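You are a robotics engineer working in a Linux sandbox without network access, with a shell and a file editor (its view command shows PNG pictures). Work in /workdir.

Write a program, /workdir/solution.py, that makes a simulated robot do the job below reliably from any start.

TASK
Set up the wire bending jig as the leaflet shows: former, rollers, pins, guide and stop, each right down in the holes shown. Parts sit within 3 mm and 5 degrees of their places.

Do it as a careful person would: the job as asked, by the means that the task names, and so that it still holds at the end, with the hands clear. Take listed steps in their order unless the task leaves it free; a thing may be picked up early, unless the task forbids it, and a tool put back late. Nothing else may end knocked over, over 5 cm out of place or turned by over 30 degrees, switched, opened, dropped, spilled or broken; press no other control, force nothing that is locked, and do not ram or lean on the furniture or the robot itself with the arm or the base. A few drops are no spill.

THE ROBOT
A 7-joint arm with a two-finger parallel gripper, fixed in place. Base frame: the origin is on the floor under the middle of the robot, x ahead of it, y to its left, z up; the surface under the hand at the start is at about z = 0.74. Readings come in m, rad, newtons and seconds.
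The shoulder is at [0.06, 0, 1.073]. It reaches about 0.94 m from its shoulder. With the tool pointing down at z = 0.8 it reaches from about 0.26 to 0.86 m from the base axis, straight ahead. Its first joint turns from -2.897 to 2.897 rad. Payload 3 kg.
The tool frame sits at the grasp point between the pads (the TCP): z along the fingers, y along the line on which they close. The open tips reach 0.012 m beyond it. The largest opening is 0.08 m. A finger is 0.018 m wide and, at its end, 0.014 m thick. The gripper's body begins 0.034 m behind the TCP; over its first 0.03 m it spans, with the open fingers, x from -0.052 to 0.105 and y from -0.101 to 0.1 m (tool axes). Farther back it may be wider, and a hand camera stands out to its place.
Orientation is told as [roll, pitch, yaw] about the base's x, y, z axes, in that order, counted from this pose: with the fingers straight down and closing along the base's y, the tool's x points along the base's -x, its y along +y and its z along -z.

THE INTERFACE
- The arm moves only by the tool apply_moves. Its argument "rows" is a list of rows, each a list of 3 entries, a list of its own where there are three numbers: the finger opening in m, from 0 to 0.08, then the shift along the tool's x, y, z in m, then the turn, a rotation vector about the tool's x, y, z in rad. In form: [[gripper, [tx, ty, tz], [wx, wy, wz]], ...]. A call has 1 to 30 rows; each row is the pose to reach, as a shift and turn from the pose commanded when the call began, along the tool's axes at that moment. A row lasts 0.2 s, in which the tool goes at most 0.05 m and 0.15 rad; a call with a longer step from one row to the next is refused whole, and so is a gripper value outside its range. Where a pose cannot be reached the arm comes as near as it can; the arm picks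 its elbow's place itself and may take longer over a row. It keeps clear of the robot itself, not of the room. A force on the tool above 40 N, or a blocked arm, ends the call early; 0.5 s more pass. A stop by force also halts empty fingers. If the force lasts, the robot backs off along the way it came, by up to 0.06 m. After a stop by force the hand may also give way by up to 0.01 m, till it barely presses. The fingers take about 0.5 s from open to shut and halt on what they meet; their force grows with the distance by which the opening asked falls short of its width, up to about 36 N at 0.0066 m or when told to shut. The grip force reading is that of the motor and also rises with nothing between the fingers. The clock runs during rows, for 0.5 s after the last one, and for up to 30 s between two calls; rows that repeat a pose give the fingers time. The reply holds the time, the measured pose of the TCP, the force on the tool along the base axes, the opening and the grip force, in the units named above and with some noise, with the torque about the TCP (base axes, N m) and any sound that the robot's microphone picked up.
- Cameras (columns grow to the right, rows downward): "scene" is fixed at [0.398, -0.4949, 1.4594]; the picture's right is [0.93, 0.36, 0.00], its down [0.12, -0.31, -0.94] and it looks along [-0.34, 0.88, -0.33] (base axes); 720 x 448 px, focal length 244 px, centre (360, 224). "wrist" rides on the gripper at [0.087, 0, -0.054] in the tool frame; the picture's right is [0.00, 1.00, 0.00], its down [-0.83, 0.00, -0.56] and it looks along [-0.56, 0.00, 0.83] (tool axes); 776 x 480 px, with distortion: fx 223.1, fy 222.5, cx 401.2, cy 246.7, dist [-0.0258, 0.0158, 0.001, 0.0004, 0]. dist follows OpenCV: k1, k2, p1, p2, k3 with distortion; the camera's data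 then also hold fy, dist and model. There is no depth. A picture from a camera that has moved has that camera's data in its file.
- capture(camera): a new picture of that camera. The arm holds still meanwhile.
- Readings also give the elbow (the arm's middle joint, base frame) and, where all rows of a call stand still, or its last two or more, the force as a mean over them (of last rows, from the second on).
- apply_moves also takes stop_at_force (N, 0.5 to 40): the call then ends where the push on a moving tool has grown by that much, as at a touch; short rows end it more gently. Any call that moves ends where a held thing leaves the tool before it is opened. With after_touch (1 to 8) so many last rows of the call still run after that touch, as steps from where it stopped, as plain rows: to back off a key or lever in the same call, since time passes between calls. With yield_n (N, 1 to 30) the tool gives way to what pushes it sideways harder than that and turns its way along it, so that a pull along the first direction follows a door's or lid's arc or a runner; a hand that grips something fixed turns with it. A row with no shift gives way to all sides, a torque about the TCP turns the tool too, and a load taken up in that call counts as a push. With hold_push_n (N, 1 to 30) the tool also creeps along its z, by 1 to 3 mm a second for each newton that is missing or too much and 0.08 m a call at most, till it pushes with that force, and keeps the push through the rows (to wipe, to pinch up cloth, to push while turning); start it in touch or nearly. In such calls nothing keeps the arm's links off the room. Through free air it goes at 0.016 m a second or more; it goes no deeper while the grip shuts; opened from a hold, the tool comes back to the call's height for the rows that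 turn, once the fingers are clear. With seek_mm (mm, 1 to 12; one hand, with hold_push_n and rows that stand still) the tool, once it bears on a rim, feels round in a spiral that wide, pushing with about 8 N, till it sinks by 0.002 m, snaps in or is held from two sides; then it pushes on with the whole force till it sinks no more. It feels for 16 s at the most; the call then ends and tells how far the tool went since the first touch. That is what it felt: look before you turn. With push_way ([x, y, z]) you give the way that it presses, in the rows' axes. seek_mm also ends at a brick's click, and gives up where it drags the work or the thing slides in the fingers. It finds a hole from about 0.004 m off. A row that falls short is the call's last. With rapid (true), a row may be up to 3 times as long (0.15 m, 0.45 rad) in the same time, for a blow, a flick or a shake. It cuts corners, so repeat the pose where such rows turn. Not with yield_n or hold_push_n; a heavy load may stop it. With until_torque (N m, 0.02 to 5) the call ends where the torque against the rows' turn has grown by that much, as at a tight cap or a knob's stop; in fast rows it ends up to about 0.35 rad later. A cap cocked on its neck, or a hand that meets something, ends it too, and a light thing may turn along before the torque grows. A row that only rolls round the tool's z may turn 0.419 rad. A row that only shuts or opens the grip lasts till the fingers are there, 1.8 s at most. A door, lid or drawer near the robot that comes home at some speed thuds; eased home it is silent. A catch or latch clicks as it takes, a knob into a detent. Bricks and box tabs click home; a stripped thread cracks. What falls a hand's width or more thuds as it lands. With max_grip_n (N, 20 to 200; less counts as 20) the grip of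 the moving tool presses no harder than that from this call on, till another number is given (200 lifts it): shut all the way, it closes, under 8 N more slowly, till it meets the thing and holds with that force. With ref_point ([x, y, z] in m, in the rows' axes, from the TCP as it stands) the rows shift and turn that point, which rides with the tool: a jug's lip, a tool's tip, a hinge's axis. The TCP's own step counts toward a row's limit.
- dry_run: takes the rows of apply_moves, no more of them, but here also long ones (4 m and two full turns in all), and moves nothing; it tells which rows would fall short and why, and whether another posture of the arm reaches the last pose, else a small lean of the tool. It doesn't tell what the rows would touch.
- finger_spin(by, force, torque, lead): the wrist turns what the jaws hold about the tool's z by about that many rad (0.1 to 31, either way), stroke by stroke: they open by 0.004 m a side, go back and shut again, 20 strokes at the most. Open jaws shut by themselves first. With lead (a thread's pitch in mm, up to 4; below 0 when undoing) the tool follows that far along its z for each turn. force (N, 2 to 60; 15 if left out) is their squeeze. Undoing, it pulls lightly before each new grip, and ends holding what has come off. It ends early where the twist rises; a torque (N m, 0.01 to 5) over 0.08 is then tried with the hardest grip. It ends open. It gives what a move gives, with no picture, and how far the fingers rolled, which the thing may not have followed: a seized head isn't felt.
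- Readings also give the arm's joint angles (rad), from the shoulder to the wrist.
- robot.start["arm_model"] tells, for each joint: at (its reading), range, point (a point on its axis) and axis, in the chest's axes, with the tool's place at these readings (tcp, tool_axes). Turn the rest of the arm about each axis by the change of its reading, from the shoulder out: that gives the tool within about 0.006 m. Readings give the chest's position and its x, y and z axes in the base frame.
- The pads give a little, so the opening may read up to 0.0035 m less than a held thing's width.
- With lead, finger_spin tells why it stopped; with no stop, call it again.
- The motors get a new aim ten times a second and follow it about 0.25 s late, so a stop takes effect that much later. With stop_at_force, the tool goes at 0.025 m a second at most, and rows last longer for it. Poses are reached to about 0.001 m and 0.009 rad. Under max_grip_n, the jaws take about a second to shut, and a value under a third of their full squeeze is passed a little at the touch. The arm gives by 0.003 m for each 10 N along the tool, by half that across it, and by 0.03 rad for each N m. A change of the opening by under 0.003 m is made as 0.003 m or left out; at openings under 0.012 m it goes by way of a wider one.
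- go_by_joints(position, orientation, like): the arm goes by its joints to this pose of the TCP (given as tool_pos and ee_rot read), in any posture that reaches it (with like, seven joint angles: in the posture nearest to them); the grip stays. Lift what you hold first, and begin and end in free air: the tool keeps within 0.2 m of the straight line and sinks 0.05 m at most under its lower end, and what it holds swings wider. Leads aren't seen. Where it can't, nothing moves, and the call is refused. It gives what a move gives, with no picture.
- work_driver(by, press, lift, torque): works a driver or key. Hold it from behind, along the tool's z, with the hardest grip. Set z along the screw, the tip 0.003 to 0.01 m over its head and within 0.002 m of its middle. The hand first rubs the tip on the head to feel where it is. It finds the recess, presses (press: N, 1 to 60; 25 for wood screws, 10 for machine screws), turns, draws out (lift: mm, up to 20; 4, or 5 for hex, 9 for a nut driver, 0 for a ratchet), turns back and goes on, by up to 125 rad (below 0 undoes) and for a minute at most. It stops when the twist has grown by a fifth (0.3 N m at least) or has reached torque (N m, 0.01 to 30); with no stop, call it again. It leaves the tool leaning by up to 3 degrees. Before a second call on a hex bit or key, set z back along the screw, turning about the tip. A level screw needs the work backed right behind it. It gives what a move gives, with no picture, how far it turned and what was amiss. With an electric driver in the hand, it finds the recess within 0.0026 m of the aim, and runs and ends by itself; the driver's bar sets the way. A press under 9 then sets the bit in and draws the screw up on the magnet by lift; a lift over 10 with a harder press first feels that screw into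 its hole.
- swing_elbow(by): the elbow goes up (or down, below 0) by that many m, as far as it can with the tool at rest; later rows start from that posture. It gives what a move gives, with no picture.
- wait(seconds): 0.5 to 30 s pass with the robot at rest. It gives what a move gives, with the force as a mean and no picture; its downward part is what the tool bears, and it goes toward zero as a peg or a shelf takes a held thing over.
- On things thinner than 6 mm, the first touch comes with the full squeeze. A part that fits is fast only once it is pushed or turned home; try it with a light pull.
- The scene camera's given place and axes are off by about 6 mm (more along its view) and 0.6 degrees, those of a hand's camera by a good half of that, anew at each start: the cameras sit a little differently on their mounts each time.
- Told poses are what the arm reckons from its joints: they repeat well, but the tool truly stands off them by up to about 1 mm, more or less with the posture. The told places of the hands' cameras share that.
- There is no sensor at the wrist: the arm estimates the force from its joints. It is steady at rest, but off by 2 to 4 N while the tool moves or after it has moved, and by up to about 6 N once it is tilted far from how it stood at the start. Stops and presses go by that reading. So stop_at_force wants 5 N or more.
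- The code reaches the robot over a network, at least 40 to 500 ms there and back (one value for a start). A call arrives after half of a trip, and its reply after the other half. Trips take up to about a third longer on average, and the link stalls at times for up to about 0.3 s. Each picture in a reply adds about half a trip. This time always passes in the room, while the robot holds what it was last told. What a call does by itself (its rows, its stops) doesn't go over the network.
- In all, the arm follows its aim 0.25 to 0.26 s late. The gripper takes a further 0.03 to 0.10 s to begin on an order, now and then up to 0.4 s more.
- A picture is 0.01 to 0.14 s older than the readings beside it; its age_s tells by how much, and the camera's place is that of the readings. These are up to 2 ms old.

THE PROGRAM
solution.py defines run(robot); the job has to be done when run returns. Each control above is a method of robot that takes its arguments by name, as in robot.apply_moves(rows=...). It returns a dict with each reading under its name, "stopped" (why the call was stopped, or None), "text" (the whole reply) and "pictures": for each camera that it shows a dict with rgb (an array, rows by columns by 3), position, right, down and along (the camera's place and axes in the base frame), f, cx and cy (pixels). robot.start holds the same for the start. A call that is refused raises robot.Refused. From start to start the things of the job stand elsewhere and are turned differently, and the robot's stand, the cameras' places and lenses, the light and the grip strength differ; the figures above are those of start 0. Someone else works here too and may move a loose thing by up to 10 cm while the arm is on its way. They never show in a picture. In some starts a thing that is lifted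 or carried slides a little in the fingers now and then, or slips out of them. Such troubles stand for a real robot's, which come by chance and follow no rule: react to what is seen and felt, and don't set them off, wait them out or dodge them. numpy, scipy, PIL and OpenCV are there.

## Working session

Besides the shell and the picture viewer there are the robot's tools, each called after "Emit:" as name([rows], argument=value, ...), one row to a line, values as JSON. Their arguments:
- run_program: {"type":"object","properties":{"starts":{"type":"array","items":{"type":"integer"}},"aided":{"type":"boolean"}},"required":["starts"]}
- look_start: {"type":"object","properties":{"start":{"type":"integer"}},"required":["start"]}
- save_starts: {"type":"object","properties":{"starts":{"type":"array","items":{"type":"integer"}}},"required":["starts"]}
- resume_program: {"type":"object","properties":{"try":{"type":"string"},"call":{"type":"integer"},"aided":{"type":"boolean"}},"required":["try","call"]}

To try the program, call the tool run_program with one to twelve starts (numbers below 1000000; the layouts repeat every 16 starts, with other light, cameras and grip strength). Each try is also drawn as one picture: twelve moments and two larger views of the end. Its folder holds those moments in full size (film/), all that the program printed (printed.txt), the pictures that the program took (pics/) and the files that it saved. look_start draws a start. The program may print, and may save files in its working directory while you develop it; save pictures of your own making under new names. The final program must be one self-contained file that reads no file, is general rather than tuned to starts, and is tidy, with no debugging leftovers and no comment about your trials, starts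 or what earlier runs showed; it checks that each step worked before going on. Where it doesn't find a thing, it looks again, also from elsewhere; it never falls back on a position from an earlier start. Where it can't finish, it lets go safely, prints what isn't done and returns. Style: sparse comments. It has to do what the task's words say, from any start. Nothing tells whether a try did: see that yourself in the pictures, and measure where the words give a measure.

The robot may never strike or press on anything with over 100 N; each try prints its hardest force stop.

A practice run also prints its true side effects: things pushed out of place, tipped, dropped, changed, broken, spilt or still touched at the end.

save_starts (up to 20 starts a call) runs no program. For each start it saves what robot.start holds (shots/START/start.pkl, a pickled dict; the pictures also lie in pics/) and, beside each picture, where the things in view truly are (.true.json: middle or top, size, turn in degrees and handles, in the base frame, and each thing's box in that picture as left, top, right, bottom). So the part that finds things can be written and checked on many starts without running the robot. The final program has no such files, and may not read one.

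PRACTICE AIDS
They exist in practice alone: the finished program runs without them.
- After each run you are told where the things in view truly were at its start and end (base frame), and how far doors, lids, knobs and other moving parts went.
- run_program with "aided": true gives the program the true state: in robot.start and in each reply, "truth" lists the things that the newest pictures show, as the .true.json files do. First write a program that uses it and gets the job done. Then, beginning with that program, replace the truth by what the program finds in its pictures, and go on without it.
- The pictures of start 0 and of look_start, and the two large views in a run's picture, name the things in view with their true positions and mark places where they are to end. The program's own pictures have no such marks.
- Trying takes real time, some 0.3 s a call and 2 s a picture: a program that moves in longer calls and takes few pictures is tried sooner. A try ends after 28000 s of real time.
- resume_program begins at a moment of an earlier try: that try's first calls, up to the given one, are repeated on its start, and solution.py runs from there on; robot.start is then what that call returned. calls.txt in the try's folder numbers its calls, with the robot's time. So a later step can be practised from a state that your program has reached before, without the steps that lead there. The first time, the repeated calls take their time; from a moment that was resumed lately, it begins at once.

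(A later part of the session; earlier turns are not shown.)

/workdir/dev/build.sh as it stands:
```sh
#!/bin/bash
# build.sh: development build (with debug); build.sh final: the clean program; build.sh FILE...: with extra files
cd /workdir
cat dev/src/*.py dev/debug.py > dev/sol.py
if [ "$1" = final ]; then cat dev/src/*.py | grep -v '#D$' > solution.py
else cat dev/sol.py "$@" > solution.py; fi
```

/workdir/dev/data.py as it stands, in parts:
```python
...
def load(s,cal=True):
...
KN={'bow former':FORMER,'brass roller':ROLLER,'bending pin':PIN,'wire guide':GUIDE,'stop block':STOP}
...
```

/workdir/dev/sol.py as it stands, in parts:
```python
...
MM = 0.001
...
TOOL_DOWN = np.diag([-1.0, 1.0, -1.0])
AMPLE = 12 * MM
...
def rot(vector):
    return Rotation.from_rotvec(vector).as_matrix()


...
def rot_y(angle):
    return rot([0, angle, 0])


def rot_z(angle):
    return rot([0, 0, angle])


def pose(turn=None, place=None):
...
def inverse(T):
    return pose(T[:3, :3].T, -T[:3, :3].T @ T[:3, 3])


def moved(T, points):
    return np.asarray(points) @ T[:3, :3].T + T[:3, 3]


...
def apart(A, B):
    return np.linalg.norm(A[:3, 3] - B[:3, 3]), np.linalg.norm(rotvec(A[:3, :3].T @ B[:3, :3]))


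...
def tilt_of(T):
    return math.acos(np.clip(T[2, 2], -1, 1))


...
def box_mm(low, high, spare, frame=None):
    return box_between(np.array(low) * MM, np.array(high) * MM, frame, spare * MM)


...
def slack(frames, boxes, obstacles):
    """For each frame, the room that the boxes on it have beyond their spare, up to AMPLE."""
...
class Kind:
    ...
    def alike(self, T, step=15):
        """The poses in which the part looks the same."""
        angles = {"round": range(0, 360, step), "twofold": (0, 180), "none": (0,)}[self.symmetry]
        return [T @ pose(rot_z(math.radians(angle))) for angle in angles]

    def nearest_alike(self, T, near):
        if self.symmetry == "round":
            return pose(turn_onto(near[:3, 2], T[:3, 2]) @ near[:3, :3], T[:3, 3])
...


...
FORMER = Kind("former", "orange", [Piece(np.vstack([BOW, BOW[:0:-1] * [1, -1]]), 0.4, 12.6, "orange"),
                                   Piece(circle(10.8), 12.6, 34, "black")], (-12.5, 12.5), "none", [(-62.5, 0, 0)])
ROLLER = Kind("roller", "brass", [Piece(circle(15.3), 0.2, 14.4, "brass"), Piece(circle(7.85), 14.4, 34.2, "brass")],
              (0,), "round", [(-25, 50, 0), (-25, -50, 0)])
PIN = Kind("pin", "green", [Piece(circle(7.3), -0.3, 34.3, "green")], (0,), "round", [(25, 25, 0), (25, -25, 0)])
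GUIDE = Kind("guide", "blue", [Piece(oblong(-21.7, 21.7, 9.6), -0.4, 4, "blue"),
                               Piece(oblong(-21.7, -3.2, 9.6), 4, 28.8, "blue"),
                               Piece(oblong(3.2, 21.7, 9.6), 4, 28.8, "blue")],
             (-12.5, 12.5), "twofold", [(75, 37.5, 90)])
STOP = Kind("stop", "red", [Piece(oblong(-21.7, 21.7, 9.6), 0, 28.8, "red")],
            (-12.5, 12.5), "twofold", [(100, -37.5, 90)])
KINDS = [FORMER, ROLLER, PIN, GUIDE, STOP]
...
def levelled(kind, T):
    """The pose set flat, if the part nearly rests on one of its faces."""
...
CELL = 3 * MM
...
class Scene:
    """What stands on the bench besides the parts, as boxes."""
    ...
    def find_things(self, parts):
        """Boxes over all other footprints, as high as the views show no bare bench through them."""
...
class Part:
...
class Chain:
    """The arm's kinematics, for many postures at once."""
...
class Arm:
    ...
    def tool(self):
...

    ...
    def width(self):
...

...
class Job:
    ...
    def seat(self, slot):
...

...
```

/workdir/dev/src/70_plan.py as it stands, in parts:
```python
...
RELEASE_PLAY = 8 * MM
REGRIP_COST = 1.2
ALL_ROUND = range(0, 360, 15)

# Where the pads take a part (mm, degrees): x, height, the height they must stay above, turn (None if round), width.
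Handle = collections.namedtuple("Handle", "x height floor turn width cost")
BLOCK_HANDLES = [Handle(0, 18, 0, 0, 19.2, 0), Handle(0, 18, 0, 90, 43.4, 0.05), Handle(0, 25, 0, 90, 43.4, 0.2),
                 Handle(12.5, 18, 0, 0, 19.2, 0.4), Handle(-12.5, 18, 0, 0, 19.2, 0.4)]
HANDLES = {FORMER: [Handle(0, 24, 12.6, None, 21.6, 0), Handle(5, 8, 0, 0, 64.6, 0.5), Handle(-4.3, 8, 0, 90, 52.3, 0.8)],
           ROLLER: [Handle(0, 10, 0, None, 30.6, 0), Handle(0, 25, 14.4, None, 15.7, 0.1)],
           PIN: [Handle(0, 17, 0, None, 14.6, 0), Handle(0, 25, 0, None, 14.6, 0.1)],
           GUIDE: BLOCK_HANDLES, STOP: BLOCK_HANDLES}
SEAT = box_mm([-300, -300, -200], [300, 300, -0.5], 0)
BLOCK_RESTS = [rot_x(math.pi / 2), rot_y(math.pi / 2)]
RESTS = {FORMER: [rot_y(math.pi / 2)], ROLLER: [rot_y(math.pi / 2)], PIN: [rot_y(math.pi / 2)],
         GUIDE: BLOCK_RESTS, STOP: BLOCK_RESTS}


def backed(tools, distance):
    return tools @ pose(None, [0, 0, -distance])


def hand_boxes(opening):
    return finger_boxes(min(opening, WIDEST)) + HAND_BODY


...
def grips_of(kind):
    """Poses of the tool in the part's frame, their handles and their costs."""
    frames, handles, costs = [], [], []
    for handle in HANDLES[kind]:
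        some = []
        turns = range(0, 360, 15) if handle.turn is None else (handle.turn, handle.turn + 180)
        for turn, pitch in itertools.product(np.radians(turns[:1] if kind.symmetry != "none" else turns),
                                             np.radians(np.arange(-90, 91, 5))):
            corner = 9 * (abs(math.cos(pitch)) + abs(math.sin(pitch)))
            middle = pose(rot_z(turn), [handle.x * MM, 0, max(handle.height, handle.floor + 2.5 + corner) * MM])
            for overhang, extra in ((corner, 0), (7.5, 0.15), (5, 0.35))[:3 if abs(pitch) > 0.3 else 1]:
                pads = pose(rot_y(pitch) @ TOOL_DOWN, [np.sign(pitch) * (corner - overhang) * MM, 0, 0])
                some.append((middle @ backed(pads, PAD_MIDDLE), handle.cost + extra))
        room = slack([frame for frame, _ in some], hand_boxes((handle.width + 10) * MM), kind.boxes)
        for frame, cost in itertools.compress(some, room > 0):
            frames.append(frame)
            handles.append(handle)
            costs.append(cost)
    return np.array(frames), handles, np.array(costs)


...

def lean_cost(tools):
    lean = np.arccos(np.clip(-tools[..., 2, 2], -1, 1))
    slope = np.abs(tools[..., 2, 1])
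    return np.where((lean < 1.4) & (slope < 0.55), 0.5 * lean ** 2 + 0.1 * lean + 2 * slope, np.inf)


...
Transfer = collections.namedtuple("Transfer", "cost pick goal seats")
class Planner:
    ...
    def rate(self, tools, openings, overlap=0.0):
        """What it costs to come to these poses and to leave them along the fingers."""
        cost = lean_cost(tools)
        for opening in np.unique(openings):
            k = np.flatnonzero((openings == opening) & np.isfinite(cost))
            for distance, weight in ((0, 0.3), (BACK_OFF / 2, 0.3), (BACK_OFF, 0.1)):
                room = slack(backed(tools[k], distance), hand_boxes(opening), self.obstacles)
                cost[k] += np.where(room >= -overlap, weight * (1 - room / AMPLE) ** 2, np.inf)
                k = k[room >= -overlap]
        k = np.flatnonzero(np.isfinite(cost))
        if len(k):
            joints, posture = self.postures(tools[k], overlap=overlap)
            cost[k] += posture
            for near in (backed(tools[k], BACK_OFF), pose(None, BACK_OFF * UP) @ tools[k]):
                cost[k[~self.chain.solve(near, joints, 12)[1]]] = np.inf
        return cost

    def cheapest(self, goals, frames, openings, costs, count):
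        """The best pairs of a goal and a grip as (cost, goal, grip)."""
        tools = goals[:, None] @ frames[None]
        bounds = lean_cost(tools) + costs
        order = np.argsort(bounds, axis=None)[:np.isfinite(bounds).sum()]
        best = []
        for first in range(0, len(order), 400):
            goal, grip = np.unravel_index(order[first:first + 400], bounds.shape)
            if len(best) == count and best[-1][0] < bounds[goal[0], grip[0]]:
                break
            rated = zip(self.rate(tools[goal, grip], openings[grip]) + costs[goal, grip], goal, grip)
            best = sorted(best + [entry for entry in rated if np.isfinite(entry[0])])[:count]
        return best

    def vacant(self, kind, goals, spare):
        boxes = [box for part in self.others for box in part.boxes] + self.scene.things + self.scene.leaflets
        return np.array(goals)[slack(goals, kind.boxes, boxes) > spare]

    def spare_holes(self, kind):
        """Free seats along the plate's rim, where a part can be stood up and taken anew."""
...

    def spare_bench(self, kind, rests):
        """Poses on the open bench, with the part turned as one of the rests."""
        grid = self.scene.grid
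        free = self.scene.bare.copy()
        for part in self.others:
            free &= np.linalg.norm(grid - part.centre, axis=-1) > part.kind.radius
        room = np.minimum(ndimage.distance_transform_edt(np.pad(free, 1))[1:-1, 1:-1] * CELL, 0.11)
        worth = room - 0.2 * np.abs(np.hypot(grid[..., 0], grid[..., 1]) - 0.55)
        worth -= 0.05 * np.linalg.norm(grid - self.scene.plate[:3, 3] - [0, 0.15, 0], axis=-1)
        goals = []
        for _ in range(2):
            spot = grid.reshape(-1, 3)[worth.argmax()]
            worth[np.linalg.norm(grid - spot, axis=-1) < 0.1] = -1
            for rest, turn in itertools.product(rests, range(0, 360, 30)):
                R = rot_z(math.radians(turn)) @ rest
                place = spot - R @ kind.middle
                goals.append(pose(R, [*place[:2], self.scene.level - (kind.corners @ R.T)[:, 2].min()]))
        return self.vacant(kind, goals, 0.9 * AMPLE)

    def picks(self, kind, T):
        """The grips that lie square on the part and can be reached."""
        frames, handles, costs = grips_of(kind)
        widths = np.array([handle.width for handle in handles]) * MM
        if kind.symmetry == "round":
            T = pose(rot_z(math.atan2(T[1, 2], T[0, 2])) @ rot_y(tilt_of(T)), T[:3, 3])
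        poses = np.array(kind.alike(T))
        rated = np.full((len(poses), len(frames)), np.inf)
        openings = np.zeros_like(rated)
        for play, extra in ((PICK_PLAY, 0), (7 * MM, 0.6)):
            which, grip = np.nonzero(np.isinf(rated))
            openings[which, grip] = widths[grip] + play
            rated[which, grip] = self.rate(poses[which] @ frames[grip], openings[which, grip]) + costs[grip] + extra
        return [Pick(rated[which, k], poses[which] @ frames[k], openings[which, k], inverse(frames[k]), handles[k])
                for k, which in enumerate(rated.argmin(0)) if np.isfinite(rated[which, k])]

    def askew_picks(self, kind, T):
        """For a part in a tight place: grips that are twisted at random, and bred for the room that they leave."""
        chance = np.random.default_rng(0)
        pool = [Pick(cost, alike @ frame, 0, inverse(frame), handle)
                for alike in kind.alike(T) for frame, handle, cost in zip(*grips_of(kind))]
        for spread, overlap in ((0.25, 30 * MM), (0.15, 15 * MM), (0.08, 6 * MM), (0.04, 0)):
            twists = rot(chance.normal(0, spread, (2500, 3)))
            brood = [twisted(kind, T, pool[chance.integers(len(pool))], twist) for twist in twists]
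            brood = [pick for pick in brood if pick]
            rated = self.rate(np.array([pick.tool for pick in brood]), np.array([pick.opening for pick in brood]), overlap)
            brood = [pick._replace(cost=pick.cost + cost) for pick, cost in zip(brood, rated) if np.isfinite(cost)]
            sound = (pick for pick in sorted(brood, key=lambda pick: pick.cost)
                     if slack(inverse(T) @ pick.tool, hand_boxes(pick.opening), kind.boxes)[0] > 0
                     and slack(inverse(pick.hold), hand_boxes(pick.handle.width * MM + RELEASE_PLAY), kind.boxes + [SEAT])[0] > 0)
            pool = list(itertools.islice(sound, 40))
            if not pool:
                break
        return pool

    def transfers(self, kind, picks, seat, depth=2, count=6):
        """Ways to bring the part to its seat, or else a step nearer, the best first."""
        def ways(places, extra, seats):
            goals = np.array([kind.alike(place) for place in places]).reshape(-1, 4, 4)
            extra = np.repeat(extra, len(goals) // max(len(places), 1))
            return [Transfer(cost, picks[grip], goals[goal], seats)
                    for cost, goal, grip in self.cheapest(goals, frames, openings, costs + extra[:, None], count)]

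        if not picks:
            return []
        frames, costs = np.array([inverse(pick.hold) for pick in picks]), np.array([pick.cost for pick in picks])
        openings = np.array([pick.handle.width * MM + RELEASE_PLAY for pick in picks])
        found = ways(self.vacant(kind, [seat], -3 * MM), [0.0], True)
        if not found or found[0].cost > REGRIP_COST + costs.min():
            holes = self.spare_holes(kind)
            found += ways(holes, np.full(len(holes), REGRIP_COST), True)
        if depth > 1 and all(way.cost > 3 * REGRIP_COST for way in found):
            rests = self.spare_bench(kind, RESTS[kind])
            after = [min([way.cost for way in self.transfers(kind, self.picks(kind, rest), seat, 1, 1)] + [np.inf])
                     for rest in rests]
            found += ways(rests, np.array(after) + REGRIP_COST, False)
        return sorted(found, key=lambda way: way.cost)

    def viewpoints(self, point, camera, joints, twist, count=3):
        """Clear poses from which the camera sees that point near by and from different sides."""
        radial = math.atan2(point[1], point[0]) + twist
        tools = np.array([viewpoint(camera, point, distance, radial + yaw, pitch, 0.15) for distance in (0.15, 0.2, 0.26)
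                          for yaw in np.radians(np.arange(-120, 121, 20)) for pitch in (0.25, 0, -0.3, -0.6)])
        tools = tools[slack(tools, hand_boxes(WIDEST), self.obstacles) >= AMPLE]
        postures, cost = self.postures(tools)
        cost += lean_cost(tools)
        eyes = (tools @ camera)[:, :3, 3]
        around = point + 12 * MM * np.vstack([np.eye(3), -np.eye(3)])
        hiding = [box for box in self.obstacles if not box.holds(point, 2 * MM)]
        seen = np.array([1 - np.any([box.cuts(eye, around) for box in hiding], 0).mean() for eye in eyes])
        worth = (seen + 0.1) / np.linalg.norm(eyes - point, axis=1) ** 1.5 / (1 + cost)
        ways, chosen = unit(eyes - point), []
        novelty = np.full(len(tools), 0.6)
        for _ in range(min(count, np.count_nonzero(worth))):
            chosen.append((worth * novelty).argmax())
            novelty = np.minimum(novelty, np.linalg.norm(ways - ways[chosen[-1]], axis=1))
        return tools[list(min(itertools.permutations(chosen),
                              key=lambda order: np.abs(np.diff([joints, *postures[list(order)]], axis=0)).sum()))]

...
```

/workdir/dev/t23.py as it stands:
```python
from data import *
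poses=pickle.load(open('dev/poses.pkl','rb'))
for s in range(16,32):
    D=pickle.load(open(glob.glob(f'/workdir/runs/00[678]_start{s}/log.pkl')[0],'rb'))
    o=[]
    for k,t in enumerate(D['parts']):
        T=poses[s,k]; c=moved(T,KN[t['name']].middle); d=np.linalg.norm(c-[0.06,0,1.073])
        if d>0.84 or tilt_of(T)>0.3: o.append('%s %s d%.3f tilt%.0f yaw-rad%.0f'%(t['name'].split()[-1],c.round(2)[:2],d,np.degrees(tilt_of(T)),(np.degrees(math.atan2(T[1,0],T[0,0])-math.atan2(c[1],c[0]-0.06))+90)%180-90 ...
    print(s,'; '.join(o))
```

```bash
cd /workdir && ls runs | tail -20; ls runs/015_start25; python dev/t23.py 2>/dev/null | head -40; cat dev/sn.py
```

```text
007_start24
007_start25
008_start18
008_start26
008_start27
008_start28
008_start29
008_start30
008_start31
009_start15
010_start0
011_start23
012_start23
012_start31
013_start23
014_start23
015_start16
015_start19
015_start22
015_start25
calls.txt
debug.txt
film
film.png
pics
printed.txt
snap_001_examine.jpg
snap_001_examine.pkl
snap_002_last.jpg
snap_002_last.pkl
snap_003_hand.jpg
snap_003_hand.pkl
snap_004_hand.jpg
snap_004_hand.pkl
snap_005_sits.jpg
snap_005_sits.pkl
snap_006_examine.jpg
snap_006_examine.pkl
snap_007_last.jpg
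snap_007_last.pkl
snap_008_hand.jpg
snap_008_hand.pkl
snap_009_hand.jpg
snap_009_hand.pkl
snap_010_sits.jpg
snap_010_sits.pkl
snap_011_examine.jpg
snap_011_examine.pkl
snap_012_last.jpg
snap_012_last.pkl
snap_013_hand.jpg
snap_013_hand.pkl
snap_014_hand.jpg
snap_014_hand.pkl
snap_015_sits.jpg
snap_015_sits.pkl
snap_016_examine.jpg
snap_016_examine.pkl
snap_017_last.jpg
snap_017_last.pkl
snap_018_hand.jpg
snap_018_hand.pkl
snap_019_hand.jpg
snap_019_hand.pkl
snap_020_sits.jpg
snap_020_sits.pkl
snap_021_examine.jpg
snap_021_examine.pkl
snap_022_last.jpg
snap_022_last.pkl
snap_023_hand.jpg
snap_023_hand.pkl
snap_024_hand.jpg
snap_024_hand.pkl
snap_025_sits.jpg
snap_025_sits.pkl
snap_026_examine.jpg
snap_026_examine.pkl
snap_027_last.jpg
snap_027_last.pkl
snap_028_hand.jpg
snap_028_hand.pkl
snap_029_hand.jpg
snap_029_hand.pkl
snap_030_sits.jpg
snap_030_sits.pkl
snap_031_examine.jpg
snap_031_examine.pkl
snap_032_last.jpg
snap_032_last.pkl
snap_033_hand.jpg
snap_033_hand.pkl
snap_034_examine.jpg
snap_034_examine.pkl
snap_035_last.jpg
snap_035_last.pkl
snap_036_hand.jpg
snap_036_hand.pkl
snap_037_examine.jpg
snap_037_examine.pkl
snap_038_last.jpg
snap_038_last.pkl
snap_039_hand.jpg
snap_039_hand.pkl
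snap_040_examine.jpg
snap_040_examine.pkl
snap_041_last.jpg
snap_041_last.pkl
snap_042_hand.jpg
snap_042_hand.pkl
snap_043_examine.jpg
snap_043_examine.pkl
snap_044_last.jpg
snap_044_last.pkl
snap_045_hand.jpg
snap_045_hand.pkl
snap_046_examine.jpg
snap_046_examine.pkl
snap_047_last.jpg
snap_047_last.pkl
snap_048_hand.jpg
snap_048_hand.pkl
snap_049_examine.jpg
snap_049_examine.pkl
snap_050_last.jpg
snap_050_last.pkl
snap_051_hand.jpg
snap_051_hand.pkl
snap_052_examine.jpg
snap_052_examine.pkl
snap_053_last.jpg
snap_053_last.pkl
snap_054_hand.jpg
snap_054_hand.pkl
snap_055_examine.jpg
snap_055_examine.pkl
snap_056_last.jpg
snap_056_last.pkl
snap_057_hand.jpg
snap_057_hand.pkl
snap_058_examine.jpg
snap_058_examine.pkl
snap_059_last.jpg
snap_059_last.pkl
snap_060_hand.jpg
snap_060_hand.pkl
snap_061_sits.jpg
snap_061_sits.pkl
snap_062_sits.jpg
snap_062_sits.pkl
snap_063_sits.jpg
snap_063_sits.pkl
snap_064_sits.jpg
snap_064_sits.pkl
snap_065_sits.jpg
snap_065_sits.pkl
snap_066_sits.jpg
snap_066_sits.pkl
snap_067_examine.jpg
snap_067_examine.pkl
snap_068_sits.jpg
snap_068_sits.pkl
snap_069_sits.jpg
snap_069_sits.pkl
snap_070_sits.jpg
snap_070_sits.pkl
snap_071_sits.jpg
snap_071_sits.pkl
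snap_072_sits.jpg
snap_072_sits.pkl
snap_073_sits.jpg
snap_073_sits.pkl
snap_074_sits.jpg
snap_074_sits.pkl
snap_075_examine.jpg
snap_075_examine.pkl
snap_076_sits.jpg
snap_076_sits.pkl
snap_077_sits.jpg
snap_077_sits.pkl
snap_078_sits.jpg
snap_078_sits.pkl
snap_079_sits.jpg
snap_079_sits.pkl
snap_080_sits.jpg
snap_080_sits.pkl
snap_081_sits.jpg
snap_081_sits.pkl
snap_082_sits.jpg
snap_082_sits.pkl
snap_083_examine.jpg
snap_083_examine.pkl
snap_084_sits.jpg
snap_084_sits.pkl
snap_085_sits.jpg
snap_085_sits.pkl
snap_086_sits.jpg
snap_086_sits.pkl
snap_087_sits.jpg
snap_087_sits.pkl
snap_088_sits.jpg
snap_088_sits.pkl
snap_089_sits.jpg
snap_089_sits.pkl
snap_090_sits.jpg
snap_090_sits.pkl
snap_091_examine.jpg
snap_091_examine.pkl
snap_092_sits.jpg
snap_092_sits.pkl
snap_093_sits.jpg
snap_093_sits.pkl
snap_094_sits.jpg
snap_094_sits.pkl
snap_095_sits.jpg
snap_095_sits.pkl
snap_096_sits.jpg
snap_096_sits.pkl
snap_097_sits.jpg
snap_097_sits.pkl
snap_098_sits.jpg
snap_098_sits.pkl
snap_099_examine.jpg
snap_099_examine.pkl
snap_100_sits.jpg
snap_100_sits.pkl
snap_101_sits.jpg
snap_101_sits.pkl
snap_102_sits.jpg
snap_102_sits.pkl
snap_103_sits.jpg
snap_103_sits.pkl
snap_104_sits.jpg
snap_104_sits.pkl
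snap_105_sits.jpg
snap_105_sits.pkl
snap_106_sits.jpg
snap_106_sits.pkl
snap_107_examine.jpg
snap_107_examine.pkl
snap_108_sits.jpg
snap_108_sits.pkl
snap_109_sits.jpg
snap_109_sits.pkl
snap_110_sits.jpg
snap_110_sits.pkl
snap_111_sits.jpg
snap_111_sits.pkl
snap_112_sits.jpg
snap_112_sits.pkl
snap_113_sits.jpg
snap_113_sits.pkl
snap_114_sits.jpg
snap_114_sits.pkl
snap_115_examine.jpg
snap_115_examine.pkl
snap_116_sits.jpg
snap_116_sits.pkl
snap_117_sits.jpg
snap_117_sits.pkl
snap_118_sits.jpg
snap_118_sits.pkl
snap_119_sits.jpg
snap_119_sits.pkl
snap_120_sits.jpg
snap_120_sits.pkl
snap_121_sits.jpg
snap_121_sits.pkl
snap_122_sits.jpg
snap_122_sits.pkl
snap_123_examine.jpg
snap_123_examine.pkl
snap_124_sits.jpg
snap_124_sits.pkl
snap_125_sits.jpg
snap_125_sits.pkl
snap_126_sits.jpg
snap_126_sits.pkl
snap_127_sits.jpg
snap_127_sits.pkl
snap_128_sits.jpg
snap_128_sits.pkl
snap_129_sits.jpg
snap_129_sits.pkl
snap_130_sits.jpg
snap_130_sits.pkl
snap_131_examine.jpg
snap_131_examine.pkl
snap_132_sits.jpg
snap_132_sits.pkl
snap_133_sits.jpg
snap_133_sits.pkl
snap_134_sits.jpg
snap_134_sits.pkl
snap_135_sits.jpg
snap_135_sits.pkl
snap_136_sits.jpg
snap_136_sits.pkl
snap_137_sits.jpg
snap_137_sits.pkl
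snap_138_sits.jpg
snap_138_sits.pkl
solution.py
16 roller [0.78 0.26] d0.829 tilt93 yaw-rad77; roller [0.69 0.35] d0.779 tilt29 yaw-rad-59; former [0.84 0.44] d0.945 tilt1 yaw-rad59
17 roller [ 0.71 -0.01] d0.725 tilt92 yaw-rad-10; roller [0.82 0.12] d0.833 tilt70 yaw-rad11; guide [0.69 0.15] d0.718 tilt44 yaw-rad-11; block [0.85 0.28] d0.889 tilt3 yaw-rad-22
18 roller [ 0.66 -0.08] d0.687 tilt110 yaw-rad-56
19 roller [0.78 0.2 ] d0.815 tilt92 yaw-rad68; block [0.89 0.33] d0.942 tilt2 yaw-rad-50
20 roller [0.85 0.25] d0.878 tilt0 yaw-rad-18; roller [0.77 0.3 ] d0.825 tilt40 yaw-rad74; pin [0.67 0.3 ] d0.750 tilt50 yaw-rad-68; former [0.78 0.36] d0.865 tilt1 yaw-rad64; guide [0.72 0.42] d0.841 tilt1 yaw-rad-61
21 roller [0.66 0.04] d0.679 tilt111 yaw-rad48; former [0.77 0.32] d0.842 tilt27 yaw-rad-65
22 roller [0.67 0.3 ] d0.744 tilt40 yaw-rad83; pin [0.54 0.3 ] d0.648 tilt49 yaw-rad78
23 roller [0.66 0.34] d0.753 tilt26 yaw-rad52; block [0.73 0.52] d0.904 tilt1 yaw-rad74
24 block [0.88 0.22] d0.899 tilt2 yaw-rad15
25 block [0.53 0.18] d0.594 tilt94 yaw-rad46; roller [0.64 0.25] d0.704 tilt29 yaw-rad28
26 roller [0.66 0.19] d0.707 tilt110 yaw-rad72; block [0.81 0.27] d0.853 tilt1 yaw-rad27; pin [0.53 0.38] d0.686 tilt90 yaw-rad49; former [0.74 0.41] d0.847 tilt1 yaw-rad59
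27 block [0.47 0.11] d0.535 tilt94 yaw-rad74; guide [0.64 0.2 ] d0.683 tilt45 yaw-rad-19
28 roller [0.69 0.19] d0.727 tilt40 yaw-rad-58; roller [0.63 0.2 ] d0.673 tilt27 yaw-rad-60
29 guide [0.65 0.29] d0.725 tilt44 yaw-rad-26
30 roller [0.65 0.15] d0.682 tilt92 yaw-rad-52
31 roller [ 0.76 -0.02] d0.767 tilt18 yaw-rad55; guide [0.66 0.19] d0.698 tilt43 yaw-rad-15
import sys,glob,cv2,numpy as np
d=sys.argv[1]; fs=sorted(glob.glob(d+'/snap_*.jpg'))
if len(sys.argv)>2:
    want=set()
    for a in sys.argv[2:]:
        if a[0].isdigit():
            lo,_,hi=a.partition('-'); want|={f for f in fs if int(lo)<=int(f.split('snap_')[1][:3])<=int(hi or lo)}
        else: want|={f for f in fs if a in f.split('/')[-1]}
    fs=sorted(want)
T=[]
for f in fs:
    im=cv2.imread(f); T+=[im[:,k:k+384] for k in range(0,im.shape[1],384)]
cols=4 if len(T)<=12 else 6
if cols==6: T=[cv2.resize(t,(270,270),interpolation=cv2.INTER_AREA) for t in T]
while len(T)%cols: T.append(T[0]*0)
cv2.imwrite('/workdir/v/a.png',np.vstack([np.hstack(T[i:i+cols]) for i in range(0,len(T),cols)]))
```

Emit:
look_start(start=25)

```text
t: 0.0
tool_pos: [0.3496, 0.4368, 1.0872]
ee_rot: [-0.002, 0.0, 0.002]
ft_force: [0.0, 0.0, 0.0]
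torque: [0.0, 0.0, 0.0]
grip_width: 0.0801
grasp_force: 0.0
joint angles: [0.983, -0.08, 0.003, 2.121, 0.0, 1.103, 0.984]
elbow: [0.0911, 0.0469, 1.3951]
chest position: [0.0, 0.0, 1.073]
chest axes: [[1.0, 0.0, 0.0], [0.0, 1.0, 0.0], [0.0, 0.0, 1.0]]
pictures: runs/016_start25/pics/000_scene.png, runs/016_start25/pics/000_wrist.png
```

View /workdir/runs/016_start25/pics/000_wrist.png

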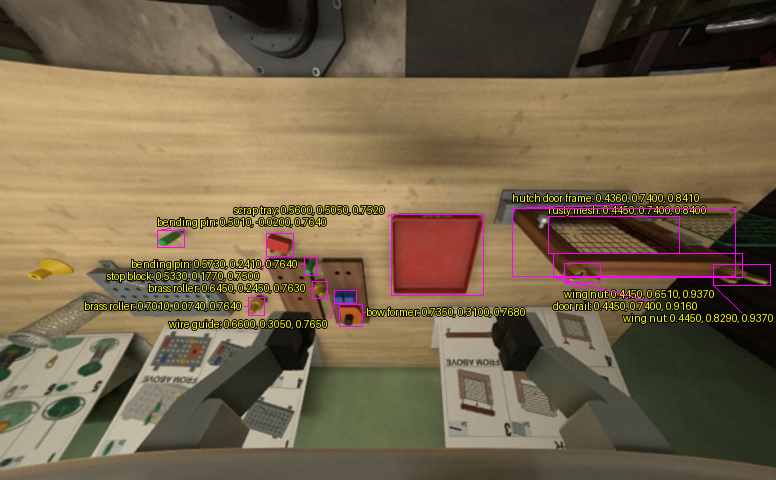

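View /workdir/runs/015_start25/film.png

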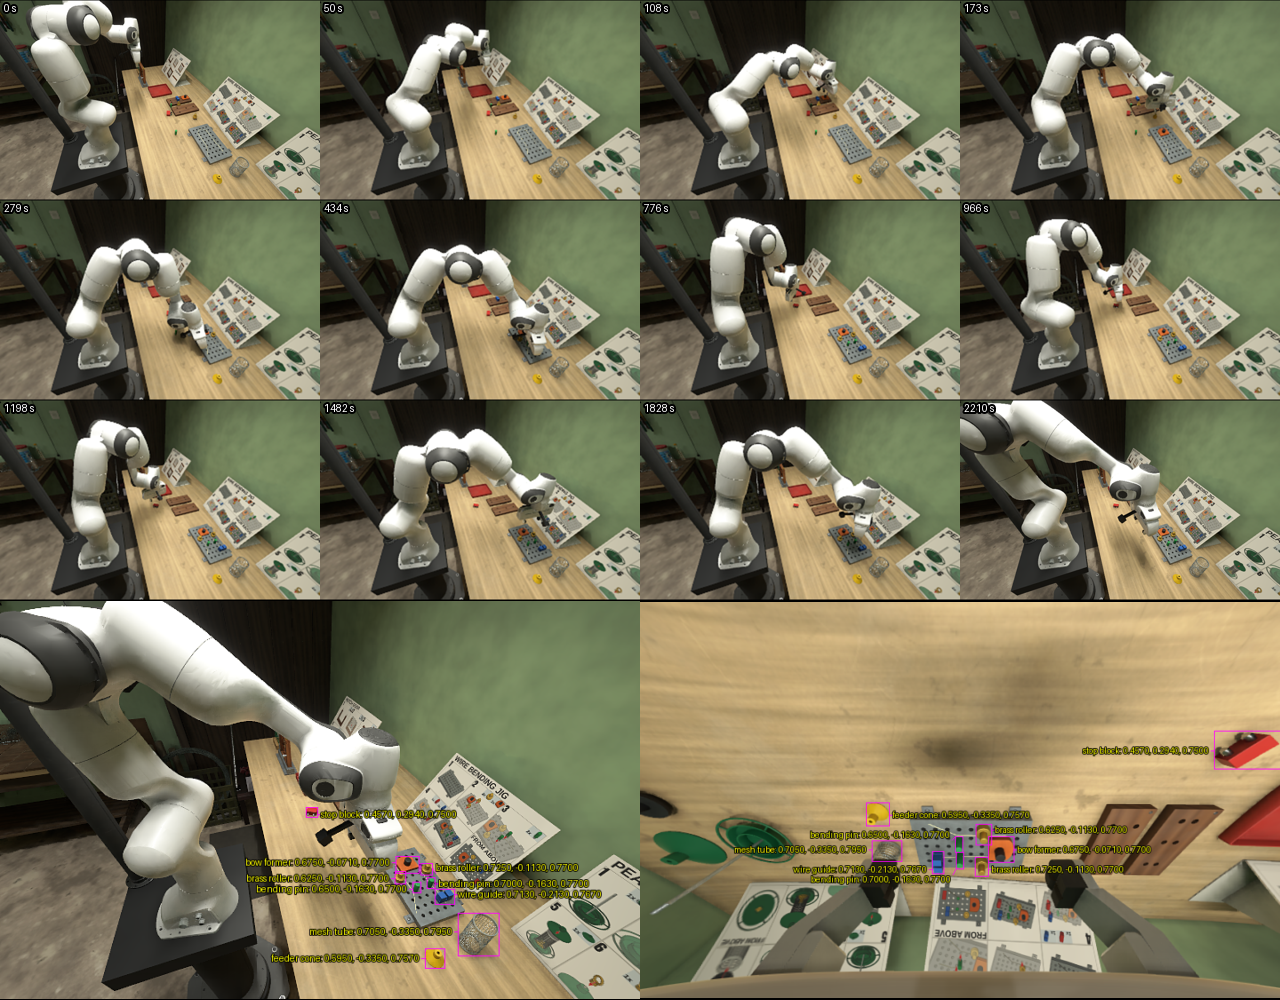

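```bash
cd /workdir && python - <<'EOF'
import re
p='dev/src/70_plan.py'; s=open(p).read()
old=s[s.index("# Where the pads take a part"):s.index("def backed(")]
new='''# Where the pads take a part (mm, degrees): x, height, the height they must stay above, turn (None if round), width.
# Those with no such floor are for a part that lies with its pegs up.
Handle = collections.namedtuple("Handle", "x height floor turn width cost")
BLOCK_HANDLES = [Handle(0, 18, 0, 0, 19.2, 0), Handle(0, 18, 0, 90, 43.4, 0.05), Handle(0, 25, 0, 90, 43.4, 0.2),
                 Handle(12.5, 18, 0, 0, 19.2, 0.4), Handle(-12.5, 18, 0, 0, 19.2, 0.4),
                 Handle(0, 10, None, 90, 43.4, 0.3), Handle(0, 10, None, 0, 19.2, 0.3)]
HANDLES = {FORMER: [Handle(0, 24, 12.6, None, 21.6, 0), Handle(5, 8, 0, 0, 64.6, 0.5), Handle(-4.3, 8, 0, 90, 52.3, 0.8),
                    Handle(5, 5, None, 0, 64.6, 0.5), Handle(-4.3, 5, None, 90, 52.3, 0.8)],
           ROLLER: [Handle(0, 10, 0, None, 30.6, 0), Handle(0, 25, 14.4, None, 15.7, 0.1), Handle(0, 7, None, None, 30.6, 0.3)],
           PIN: [Handle(0, 17, 0, None, 14.6, 0), Handle(0, 25, 0, None, 14.6, 0.1), Handle(0, 10, None, None, 14.6, 0.3)],
           GUIDE: BLOCK_HANDLES, STOP: BLOCK_HANDLES}
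SEAT = box_mm([-300, -300, -200], [300, 300, -0.5], 0)

# How a part may be left on the bench when it cannot go into holes at once, the best first: degrees about its x and y.
BLOCK_RESTS = [(0, 0), (90, 0), (0, 90), (70, 0), (110, 0), (0, 105)]
RESTS = {FORMER: [(0, 0), (25, 0), (-25, 0), (55, 0), (-55, 0), (0, 90), (90, 0), (-90, 0)],
         ROLLER: [(0, 0), (0, 90), (0, 110)], PIN: [(0, 0), (0, 90), (0, 65), (0, 115)],
         GUIDE: BLOCK_RESTS, STOP: BLOCK_RESTS}


'''
s=s.replace(old,new)
s=s.replace('''        for turn, pitch in itertools.product(np.radians(turns[:1] if kind.symmetry != "none" else turns),
                                             np.radians(np.arange(-90, 91, 5))):
            corner = 9 * (abs(math.cos(pitch)) + abs(math.sin(pitch)))
            middle = pose(rot_z(turn), [handle.x * MM, 0, max(handle.height, handle.floor + 2.5 + corner) * MM])
            for overhang, extra in ((corner, 0), (7.5, 0.15), (5, 0.35))[:3 if abs(pitch) > 0.3 else 1]:
                pads = pose(rot_y(pitch) @ TOOL_DOWN, [np.sign(pitch) * (corner - overhang) * MM, 0, 0])
''','''        pitches = range(100, 261, 10) if handle.floor is None else range(-90, 91, 5)
        for turn, pitch in itertools.product(np.radians(turns if kind is FORMER else turns[:1]), np.radians(pitches)):
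            side = math.sin(pitch)
            corner = 9 * (abs(math.cos(pitch)) + abs(side))
            height = handle.height if handle.floor is None else max(handle.height, handle.floor + 2.5 + corner)
            middle = pose(rot_z(turn), [handle.x * MM, 0, height * MM])
            for overhang, extra in ((corner, 0), (7.5, 0.15), (5, 0.35))[:3 if abs(side) > 0.3 else 1]:
                pads = pose(rot_y(pitch) @ TOOL_DOWN, [np.sign(side) * (corner - overhang) * MM, 0, 0])
''')
old=s[s.index("    def cheapest("):s.index("    def vacant(")]
new='''    def cheapest(self, kind, places, picks, seats, extra=0.0, limit=np.inf):
        """The best transfer by one of the picks to one of the places, if there is one that costs less than limit."""
        goals = np.array([kind.alike(place) for place in places]).reshape(-1, 4, 4)
        frames, costs = np.array([inverse(pick.hold) for pick in picks]), np.array([pick.cost + extra for pick in picks])
        openings = np.array([pick.handle.width * MM + RELEASE_PLAY for pick in picks])
        bounds = lean_cost(goals[:, 2, :3] @ frames[:, :3, :3]).T + costs
        order, best = np.argsort(bounds, axis=None)[:np.isfinite(bounds).sum()], None
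        for first in range(0, len(order), 400):
            goal, grip = np.unravel_index(order[first:first + 400], bounds.shape)
            if bounds[goal[0], grip[0]] >= limit:
                break
            rated = self.rate(goals[goal] @ frames[grip], openings[grip]) + costs[grip]
            k = rated.argmin()
            if rated[k] < limit:
                limit, best = rated[k], Transfer(rated[k], picks[grip[k]], goals[goal[k]], seats)
        return best

'''
s=s.replace(old,new)
s=s.replace('''def lean_cost(tools):
    lean = np.arccos(np.clip(-tools[..., 2, 2], -1, 1))
    slope = np.abs(tools[..., 2, 1])
''','''def lean_cost(ups):
    """ups are the upward direction in the axes of each tool pose."""
    lean, slope = np.arccos(np.clip(-ups[..., 2], -1, 1)), np.abs(ups[..., 1])
''')
s=s.replace("cost = lean_cost(tools)\n","cost = lean_cost(tools[:, 2])\n").replace("cost += lean_cost(tools)\n","cost += lean_cost(tools[:, 2])\n")
old=s[s.index("    def spare_bench("):s.index("    def picks(")]
new='''    def spare_bench(self, kind, rest):
        """Poses on the open bench with the part tilted as rest."""
        grid = self.scene.grid
        free = self.scene.bare.copy()
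        for part in self.others:
            free &= np.linalg.norm(grid - part.centre, axis=-1) > part.kind.radius
        room = np.minimum(ndimage.distance_transform_edt(np.pad(free, 1))[1:-1, 1:-1] * CELL, 0.11)
        worth = room - 0.2 * np.abs(np.hypot(grid[..., 0], grid[..., 1]) - 0.55)
        worth -= 0.05 * np.linalg.norm(grid - self.scene.plate[:3, 3] - [0, 0.15, 0], axis=-1)
        goals = []
        for _ in range(3):
            spot = grid.reshape(-1, 3)[worth.argmax()]
            worth[np.linalg.norm(grid - spot, axis=-1) < 0.1] = -1
            for turn in range(0, 360, 360 if kind.symmetry == "round" and rest[2, 2] > 0.99 else 30):
                R = rot_z(math.radians(turn)) @ rest
                place = spot - R @ kind.middle
                goals.append(pose(R, [*place[:2], self.scene.level - (kind.corners @ R.T)[:, 2].min()]))
        return self.vacant(kind, goals, 0.9 * AMPLE)

'''
s=s.replace(old,new)
old=s[s.index("    def transfers("):s.index("    def viewpoints(")]
new='''    def transfer(self, kind, picks, seat, regrip_cost):
        """The best way to bring the part to its seat, or else a step nearer; None if there is none."""
        def stages():
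            yield 0, True, self.vacant(kind, [seat], -3 * MM)
            yield 1, True, self.spare_holes(kind)
            for k, rest in enumerate(RESTS[kind]):
                yield 3.5 + 0.3 * k if k else 1.7, False, self.spare_bench(kind, rot(np.radians([*rest, 0])))

        best = None
        for regrips, seats, places in stages() if picks else []:
            limit = best.cost if best else np.inf
            if limit < regrips * regrip_cost + min(pick.cost for pick in picks):
                break
            best = self.cheapest(kind, places, picks, seats, regrips * regrip_cost, limit) or best
        return best

'''
s=s.replace(old,new)
s=s.replace("ALL_ROUND = range(0, 360, 15)\n","")
open(p,'w').write(s)
EOF
bash dev/build.sh
cat > dev/t16.py <<'EOF'
from data import *
poses=pickle.load(open('dev/poses.pkl','rb'))
np.set_printoptions(precision=2)
def lean(T): return '%2.0f(%+.0f,cam%+.1f)'%(np.degrees(math.acos(-T[2,2].clip(-1,1))),np.degrees(math.atan2(-T[1,2],-T[0,2])),T[2,0])
def chain_plan(D,pl,kind,T,seat,n=5,seed=0):
    o=[]; chance=np.random.default_rng(seed)
    for k in range(n):
        t0=time.time(); tag=''
        w=pl.transfer(kind,pl.picks(kind,T),seat,REGRIP_COST*(1+k))
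        if not w: w=pl.transfer(kind,pl.askew_picks(kind,T,chance),seat,REGRIP_COST*(1+k)); tag='ASKEW '
        if not w: o.append('NONE t%.0f %.0fs'%(np.degrees(tilt_of(T)),time.time()-t0)); return o,False
        direct=np.linalg.norm(w.goal[:3,3]-seat[:3,3])<1e-4
        G=w.goal@inverse(w.pick.hold)
        o.append(tag+'t%.0f c%.2f w%.0f+%.0f %s r%.1f ask%.0f -> %s %s %.1fs'%(np.degrees(tilt_of(T)),w.cost,w.pick.handle.width,w.pick.opening*1000-w.pick.handle.width,lean(w.pick.tool),1000*slack(w.pick.tool,hand_boxes(w.pick.opening),pl.obstacles)[0],np.degrees(apart(kind.nearest_alike(T,w.pick.tool@w.pick.hold),w.pick.tool@w.pick.hold)[1]),'seat' if direct else ('hole%s'%np.round(moved(inverse(D['plate']),w.goal[:3,3])[:2]*1000) if w.seats else 'bench%s t%.0f'%(np.round(w.goal[:2,3],2),np.degrees(tilt_of(w.goal)))),lean(G),time.time()-t0))
        T=w.goal
        if direct: return o,True
    return o,False
if __name__=='__main__':
  for s in map(int,sys.argv[1:]):
    D=load(s); vs=D['views']['survey']+D['views']['cal']; sc=Scene(D['plate'],vs); ch=Chain(D['start'])
    parts=[Part(KN[t['name']],poses[s,k],1) for k,t in enumerate(D['parts'])]
    if s==31: parts[0].T=pose(None,np.array(D['parts'][0]['centre'])-[0,0,0.0085])
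    sc.find_things(parts); done=[]; print('==',s)
    for kind in KINDS:
        for place in kind.places:
            p=[p for p in parts if p.kind is kind and p not in done][0]; seat=D['plate']@place
            F=levelled(kind,p.T); p.T=p.T if F is None else F
            pl=Planner(ch,sc,[q for q in parts if q is not p])
            o,ok=chain_plan(D,pl,kind,p.T,seat); p.T=seat
            done.append(p)
            if len(o)>1 or not ok or 'ASKEW' in o[0]: print('  ',kind.name,' | '.join(o),flush=True)
EOF
sed -i 's/    def askew_picks(self, kind, T):/    def askew_picks(self, kind, T, chance):/; /^        chance = np.random.default_rng(0)$/d' dev/src/70_plan.py && bash dev/build.sh && export OMP_NUM_THREADS=1 && (python dev/t16.py 16 17 18 19 20 21 22 23 > /tmp/a.txt 2>&1 & python dev/t16.py 24 25 26 27 28 29 30 31 > /tmp/b.txt 2>&1; wait; cat /tmp/a.txt /tmp/b.txt)
```

```text
== 16
   former ASKEW t0 c1.59 w22+32 37(-173,cam+0.6) r7.0 ask2 -> seat 37(+5,cam+0.6) 4.7s
   roller t90 c4.80 w31+12  0(-180,cam+0.0) r4.3 ask0 -> bench[ 0.42 -0.02] t90  0(-180,cam+0.0) 0.5s | t90 c1.22 w16+12 45(-0,cam+0.7) r6.3 ask0 -> seat 45(-45,cam-0.7) 0.4s
== 17
   roller t70 c4.85 w31+12 10(+178,cam-0.2) r6.8 ask0 -> bench[ 0.47 -0.24] t90 10(-30,cam+0.2) 0.7s | t90 c1.60 w16+12 20(-30,cam-0.3) r2.3 ask0 -> seat 70(-150,cam+0.9) 0.4s
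   stop t0 c1.73 w19+12 20(+177,cam+0.3) r12.0 ask0 -> hole[ 88. -50.] 20(+90,cam+0.3) 0.4s | t0 c2.55 w19+12  0(-180,cam+0.0) r7.5 ask0 -> hole[ 88. -50.]  0(-180,cam+0.0) 0.3s | t0 c3.75 w19+12  0(-180,cam+0.0) r7.5 ask0 -> hole[ 88. -50.]  0(-180,cam+0.0) 0.3s | t0 c4.95 w19+12  0(-180,cam+0.0) r7.5 ask0 -> hole[ 88. -50.]  0(-180,cam+0.0) 0.3s | t0 c6.15 w19+12  0(-180,cam+0.0) r7.5 ask0 -> hole[ 88. -50.]  0(-180,cam+0.0) 0.3s
== 18
   roller t110 c5.16 w31+12 20(-91,cam+0.3) r0.1 ask0 -> bench[ 0.41 -0.25] t90  0(-180,cam+0.0) 0.8s | t90 c2.18 w16+12 40(-30,cam+0.6) r1.1 ask0 -> seat 50(+60,cam-0.8) 0.4s
== 19
   roller t90 c4.79 w31+12  0(-180,cam+0.0) r4.7 ask0 -> bench[0.4  0.24] t90  0(-180,cam+0.0) 0.4s | t90 c1.22 w16+12 45(+30,cam+0.7) r6.3 ask0 -> seat 45(-45,cam-0.7) 0.4s
   stop ASKEW t0 c3.83 w19+17 42(+170,cam+0.7) r12.0 ask16 -> hole[-88.  50.] 41(+90,cam+0.7) 6.0s | t0 c0.42 w43+12  0(-180,cam+0.0) r2.3 ask0 -> seat  0(-180,cam+0.0) 0.3s
== 20
== 21
   roller t111 c5.26 w31+12  1(-91,cam-0.0) r8.5 ask0 -> bench[0.47 0.26] t90 20(+30,cam+0.3) 0.5s | t90 c3.91 w16+12 20(-150,cam-0.3) r2.3 ask0 -> hole[  0. -50.] 70(-150,cam+0.9) 1.6s | t0 c0.11 w16+12  0(-0,cam+0.0) r12.0 ask0 -> seat  0(-180,cam+0.0) 1.4s
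== 22
== 23
== 24
   stop ASKEW t0 c3.36 w43+15 33(+141,cam-0.5) r2.4 ask12 -> hole[-87.  50.] 30(+180,cam-0.5) 5.5s | t0 c0.43 w43+12  5(+180,cam-0.1) r2.1 ask0 -> seat  5(+90,cam-0.1) 0.3s
== 25
   stop t90 c3.76 w43+12 30(+157,cam-0.5) r0.9 ask0 -> bench[0.46 0.3 ] t0 60(+30,cam+0.9) 1.0s | t0 c0.17 w43+12  0(-180,cam+0.0) r12.0 ask0 -> seat  0(-180,cam+0.0) 0.4s
== 26
   roller t110 c5.09 w31+12 20(-91,cam+0.3) r2.3 ask0 -> bench[ 0.47 -0.02] t90  0(-180,cam+0.0) 1.1s | t90 c1.32 w16+12 50(-0,cam+0.8) r5.9 ask0 -> seat 40(-60,cam-0.6) 0.5s
== 27
   stop t90 c4.09 w43+12 20(+179,cam-0.3) r0.9 ask0 -> bench[0.41 0.26] t0 70(+120,cam+0.9) 0.7s | t0 c0.31 w43+12  5(-60,cam-0.1) r12.0 ask0 -> seat  5(+90,cam-0.1) 0.4s
== 28
== 29
== 30
   roller t90 c3.64 w31+12 25(-96,cam-0.4) r0.8 ask0 -> hole[-25. -50.] 65(-135,cam+0.9) 0.8s | t0 c0.12 w16+12  0(-180,cam+0.0) r11.1 ask0 -> seat  0(-180,cam+0.0) 1.3s
== 31
```

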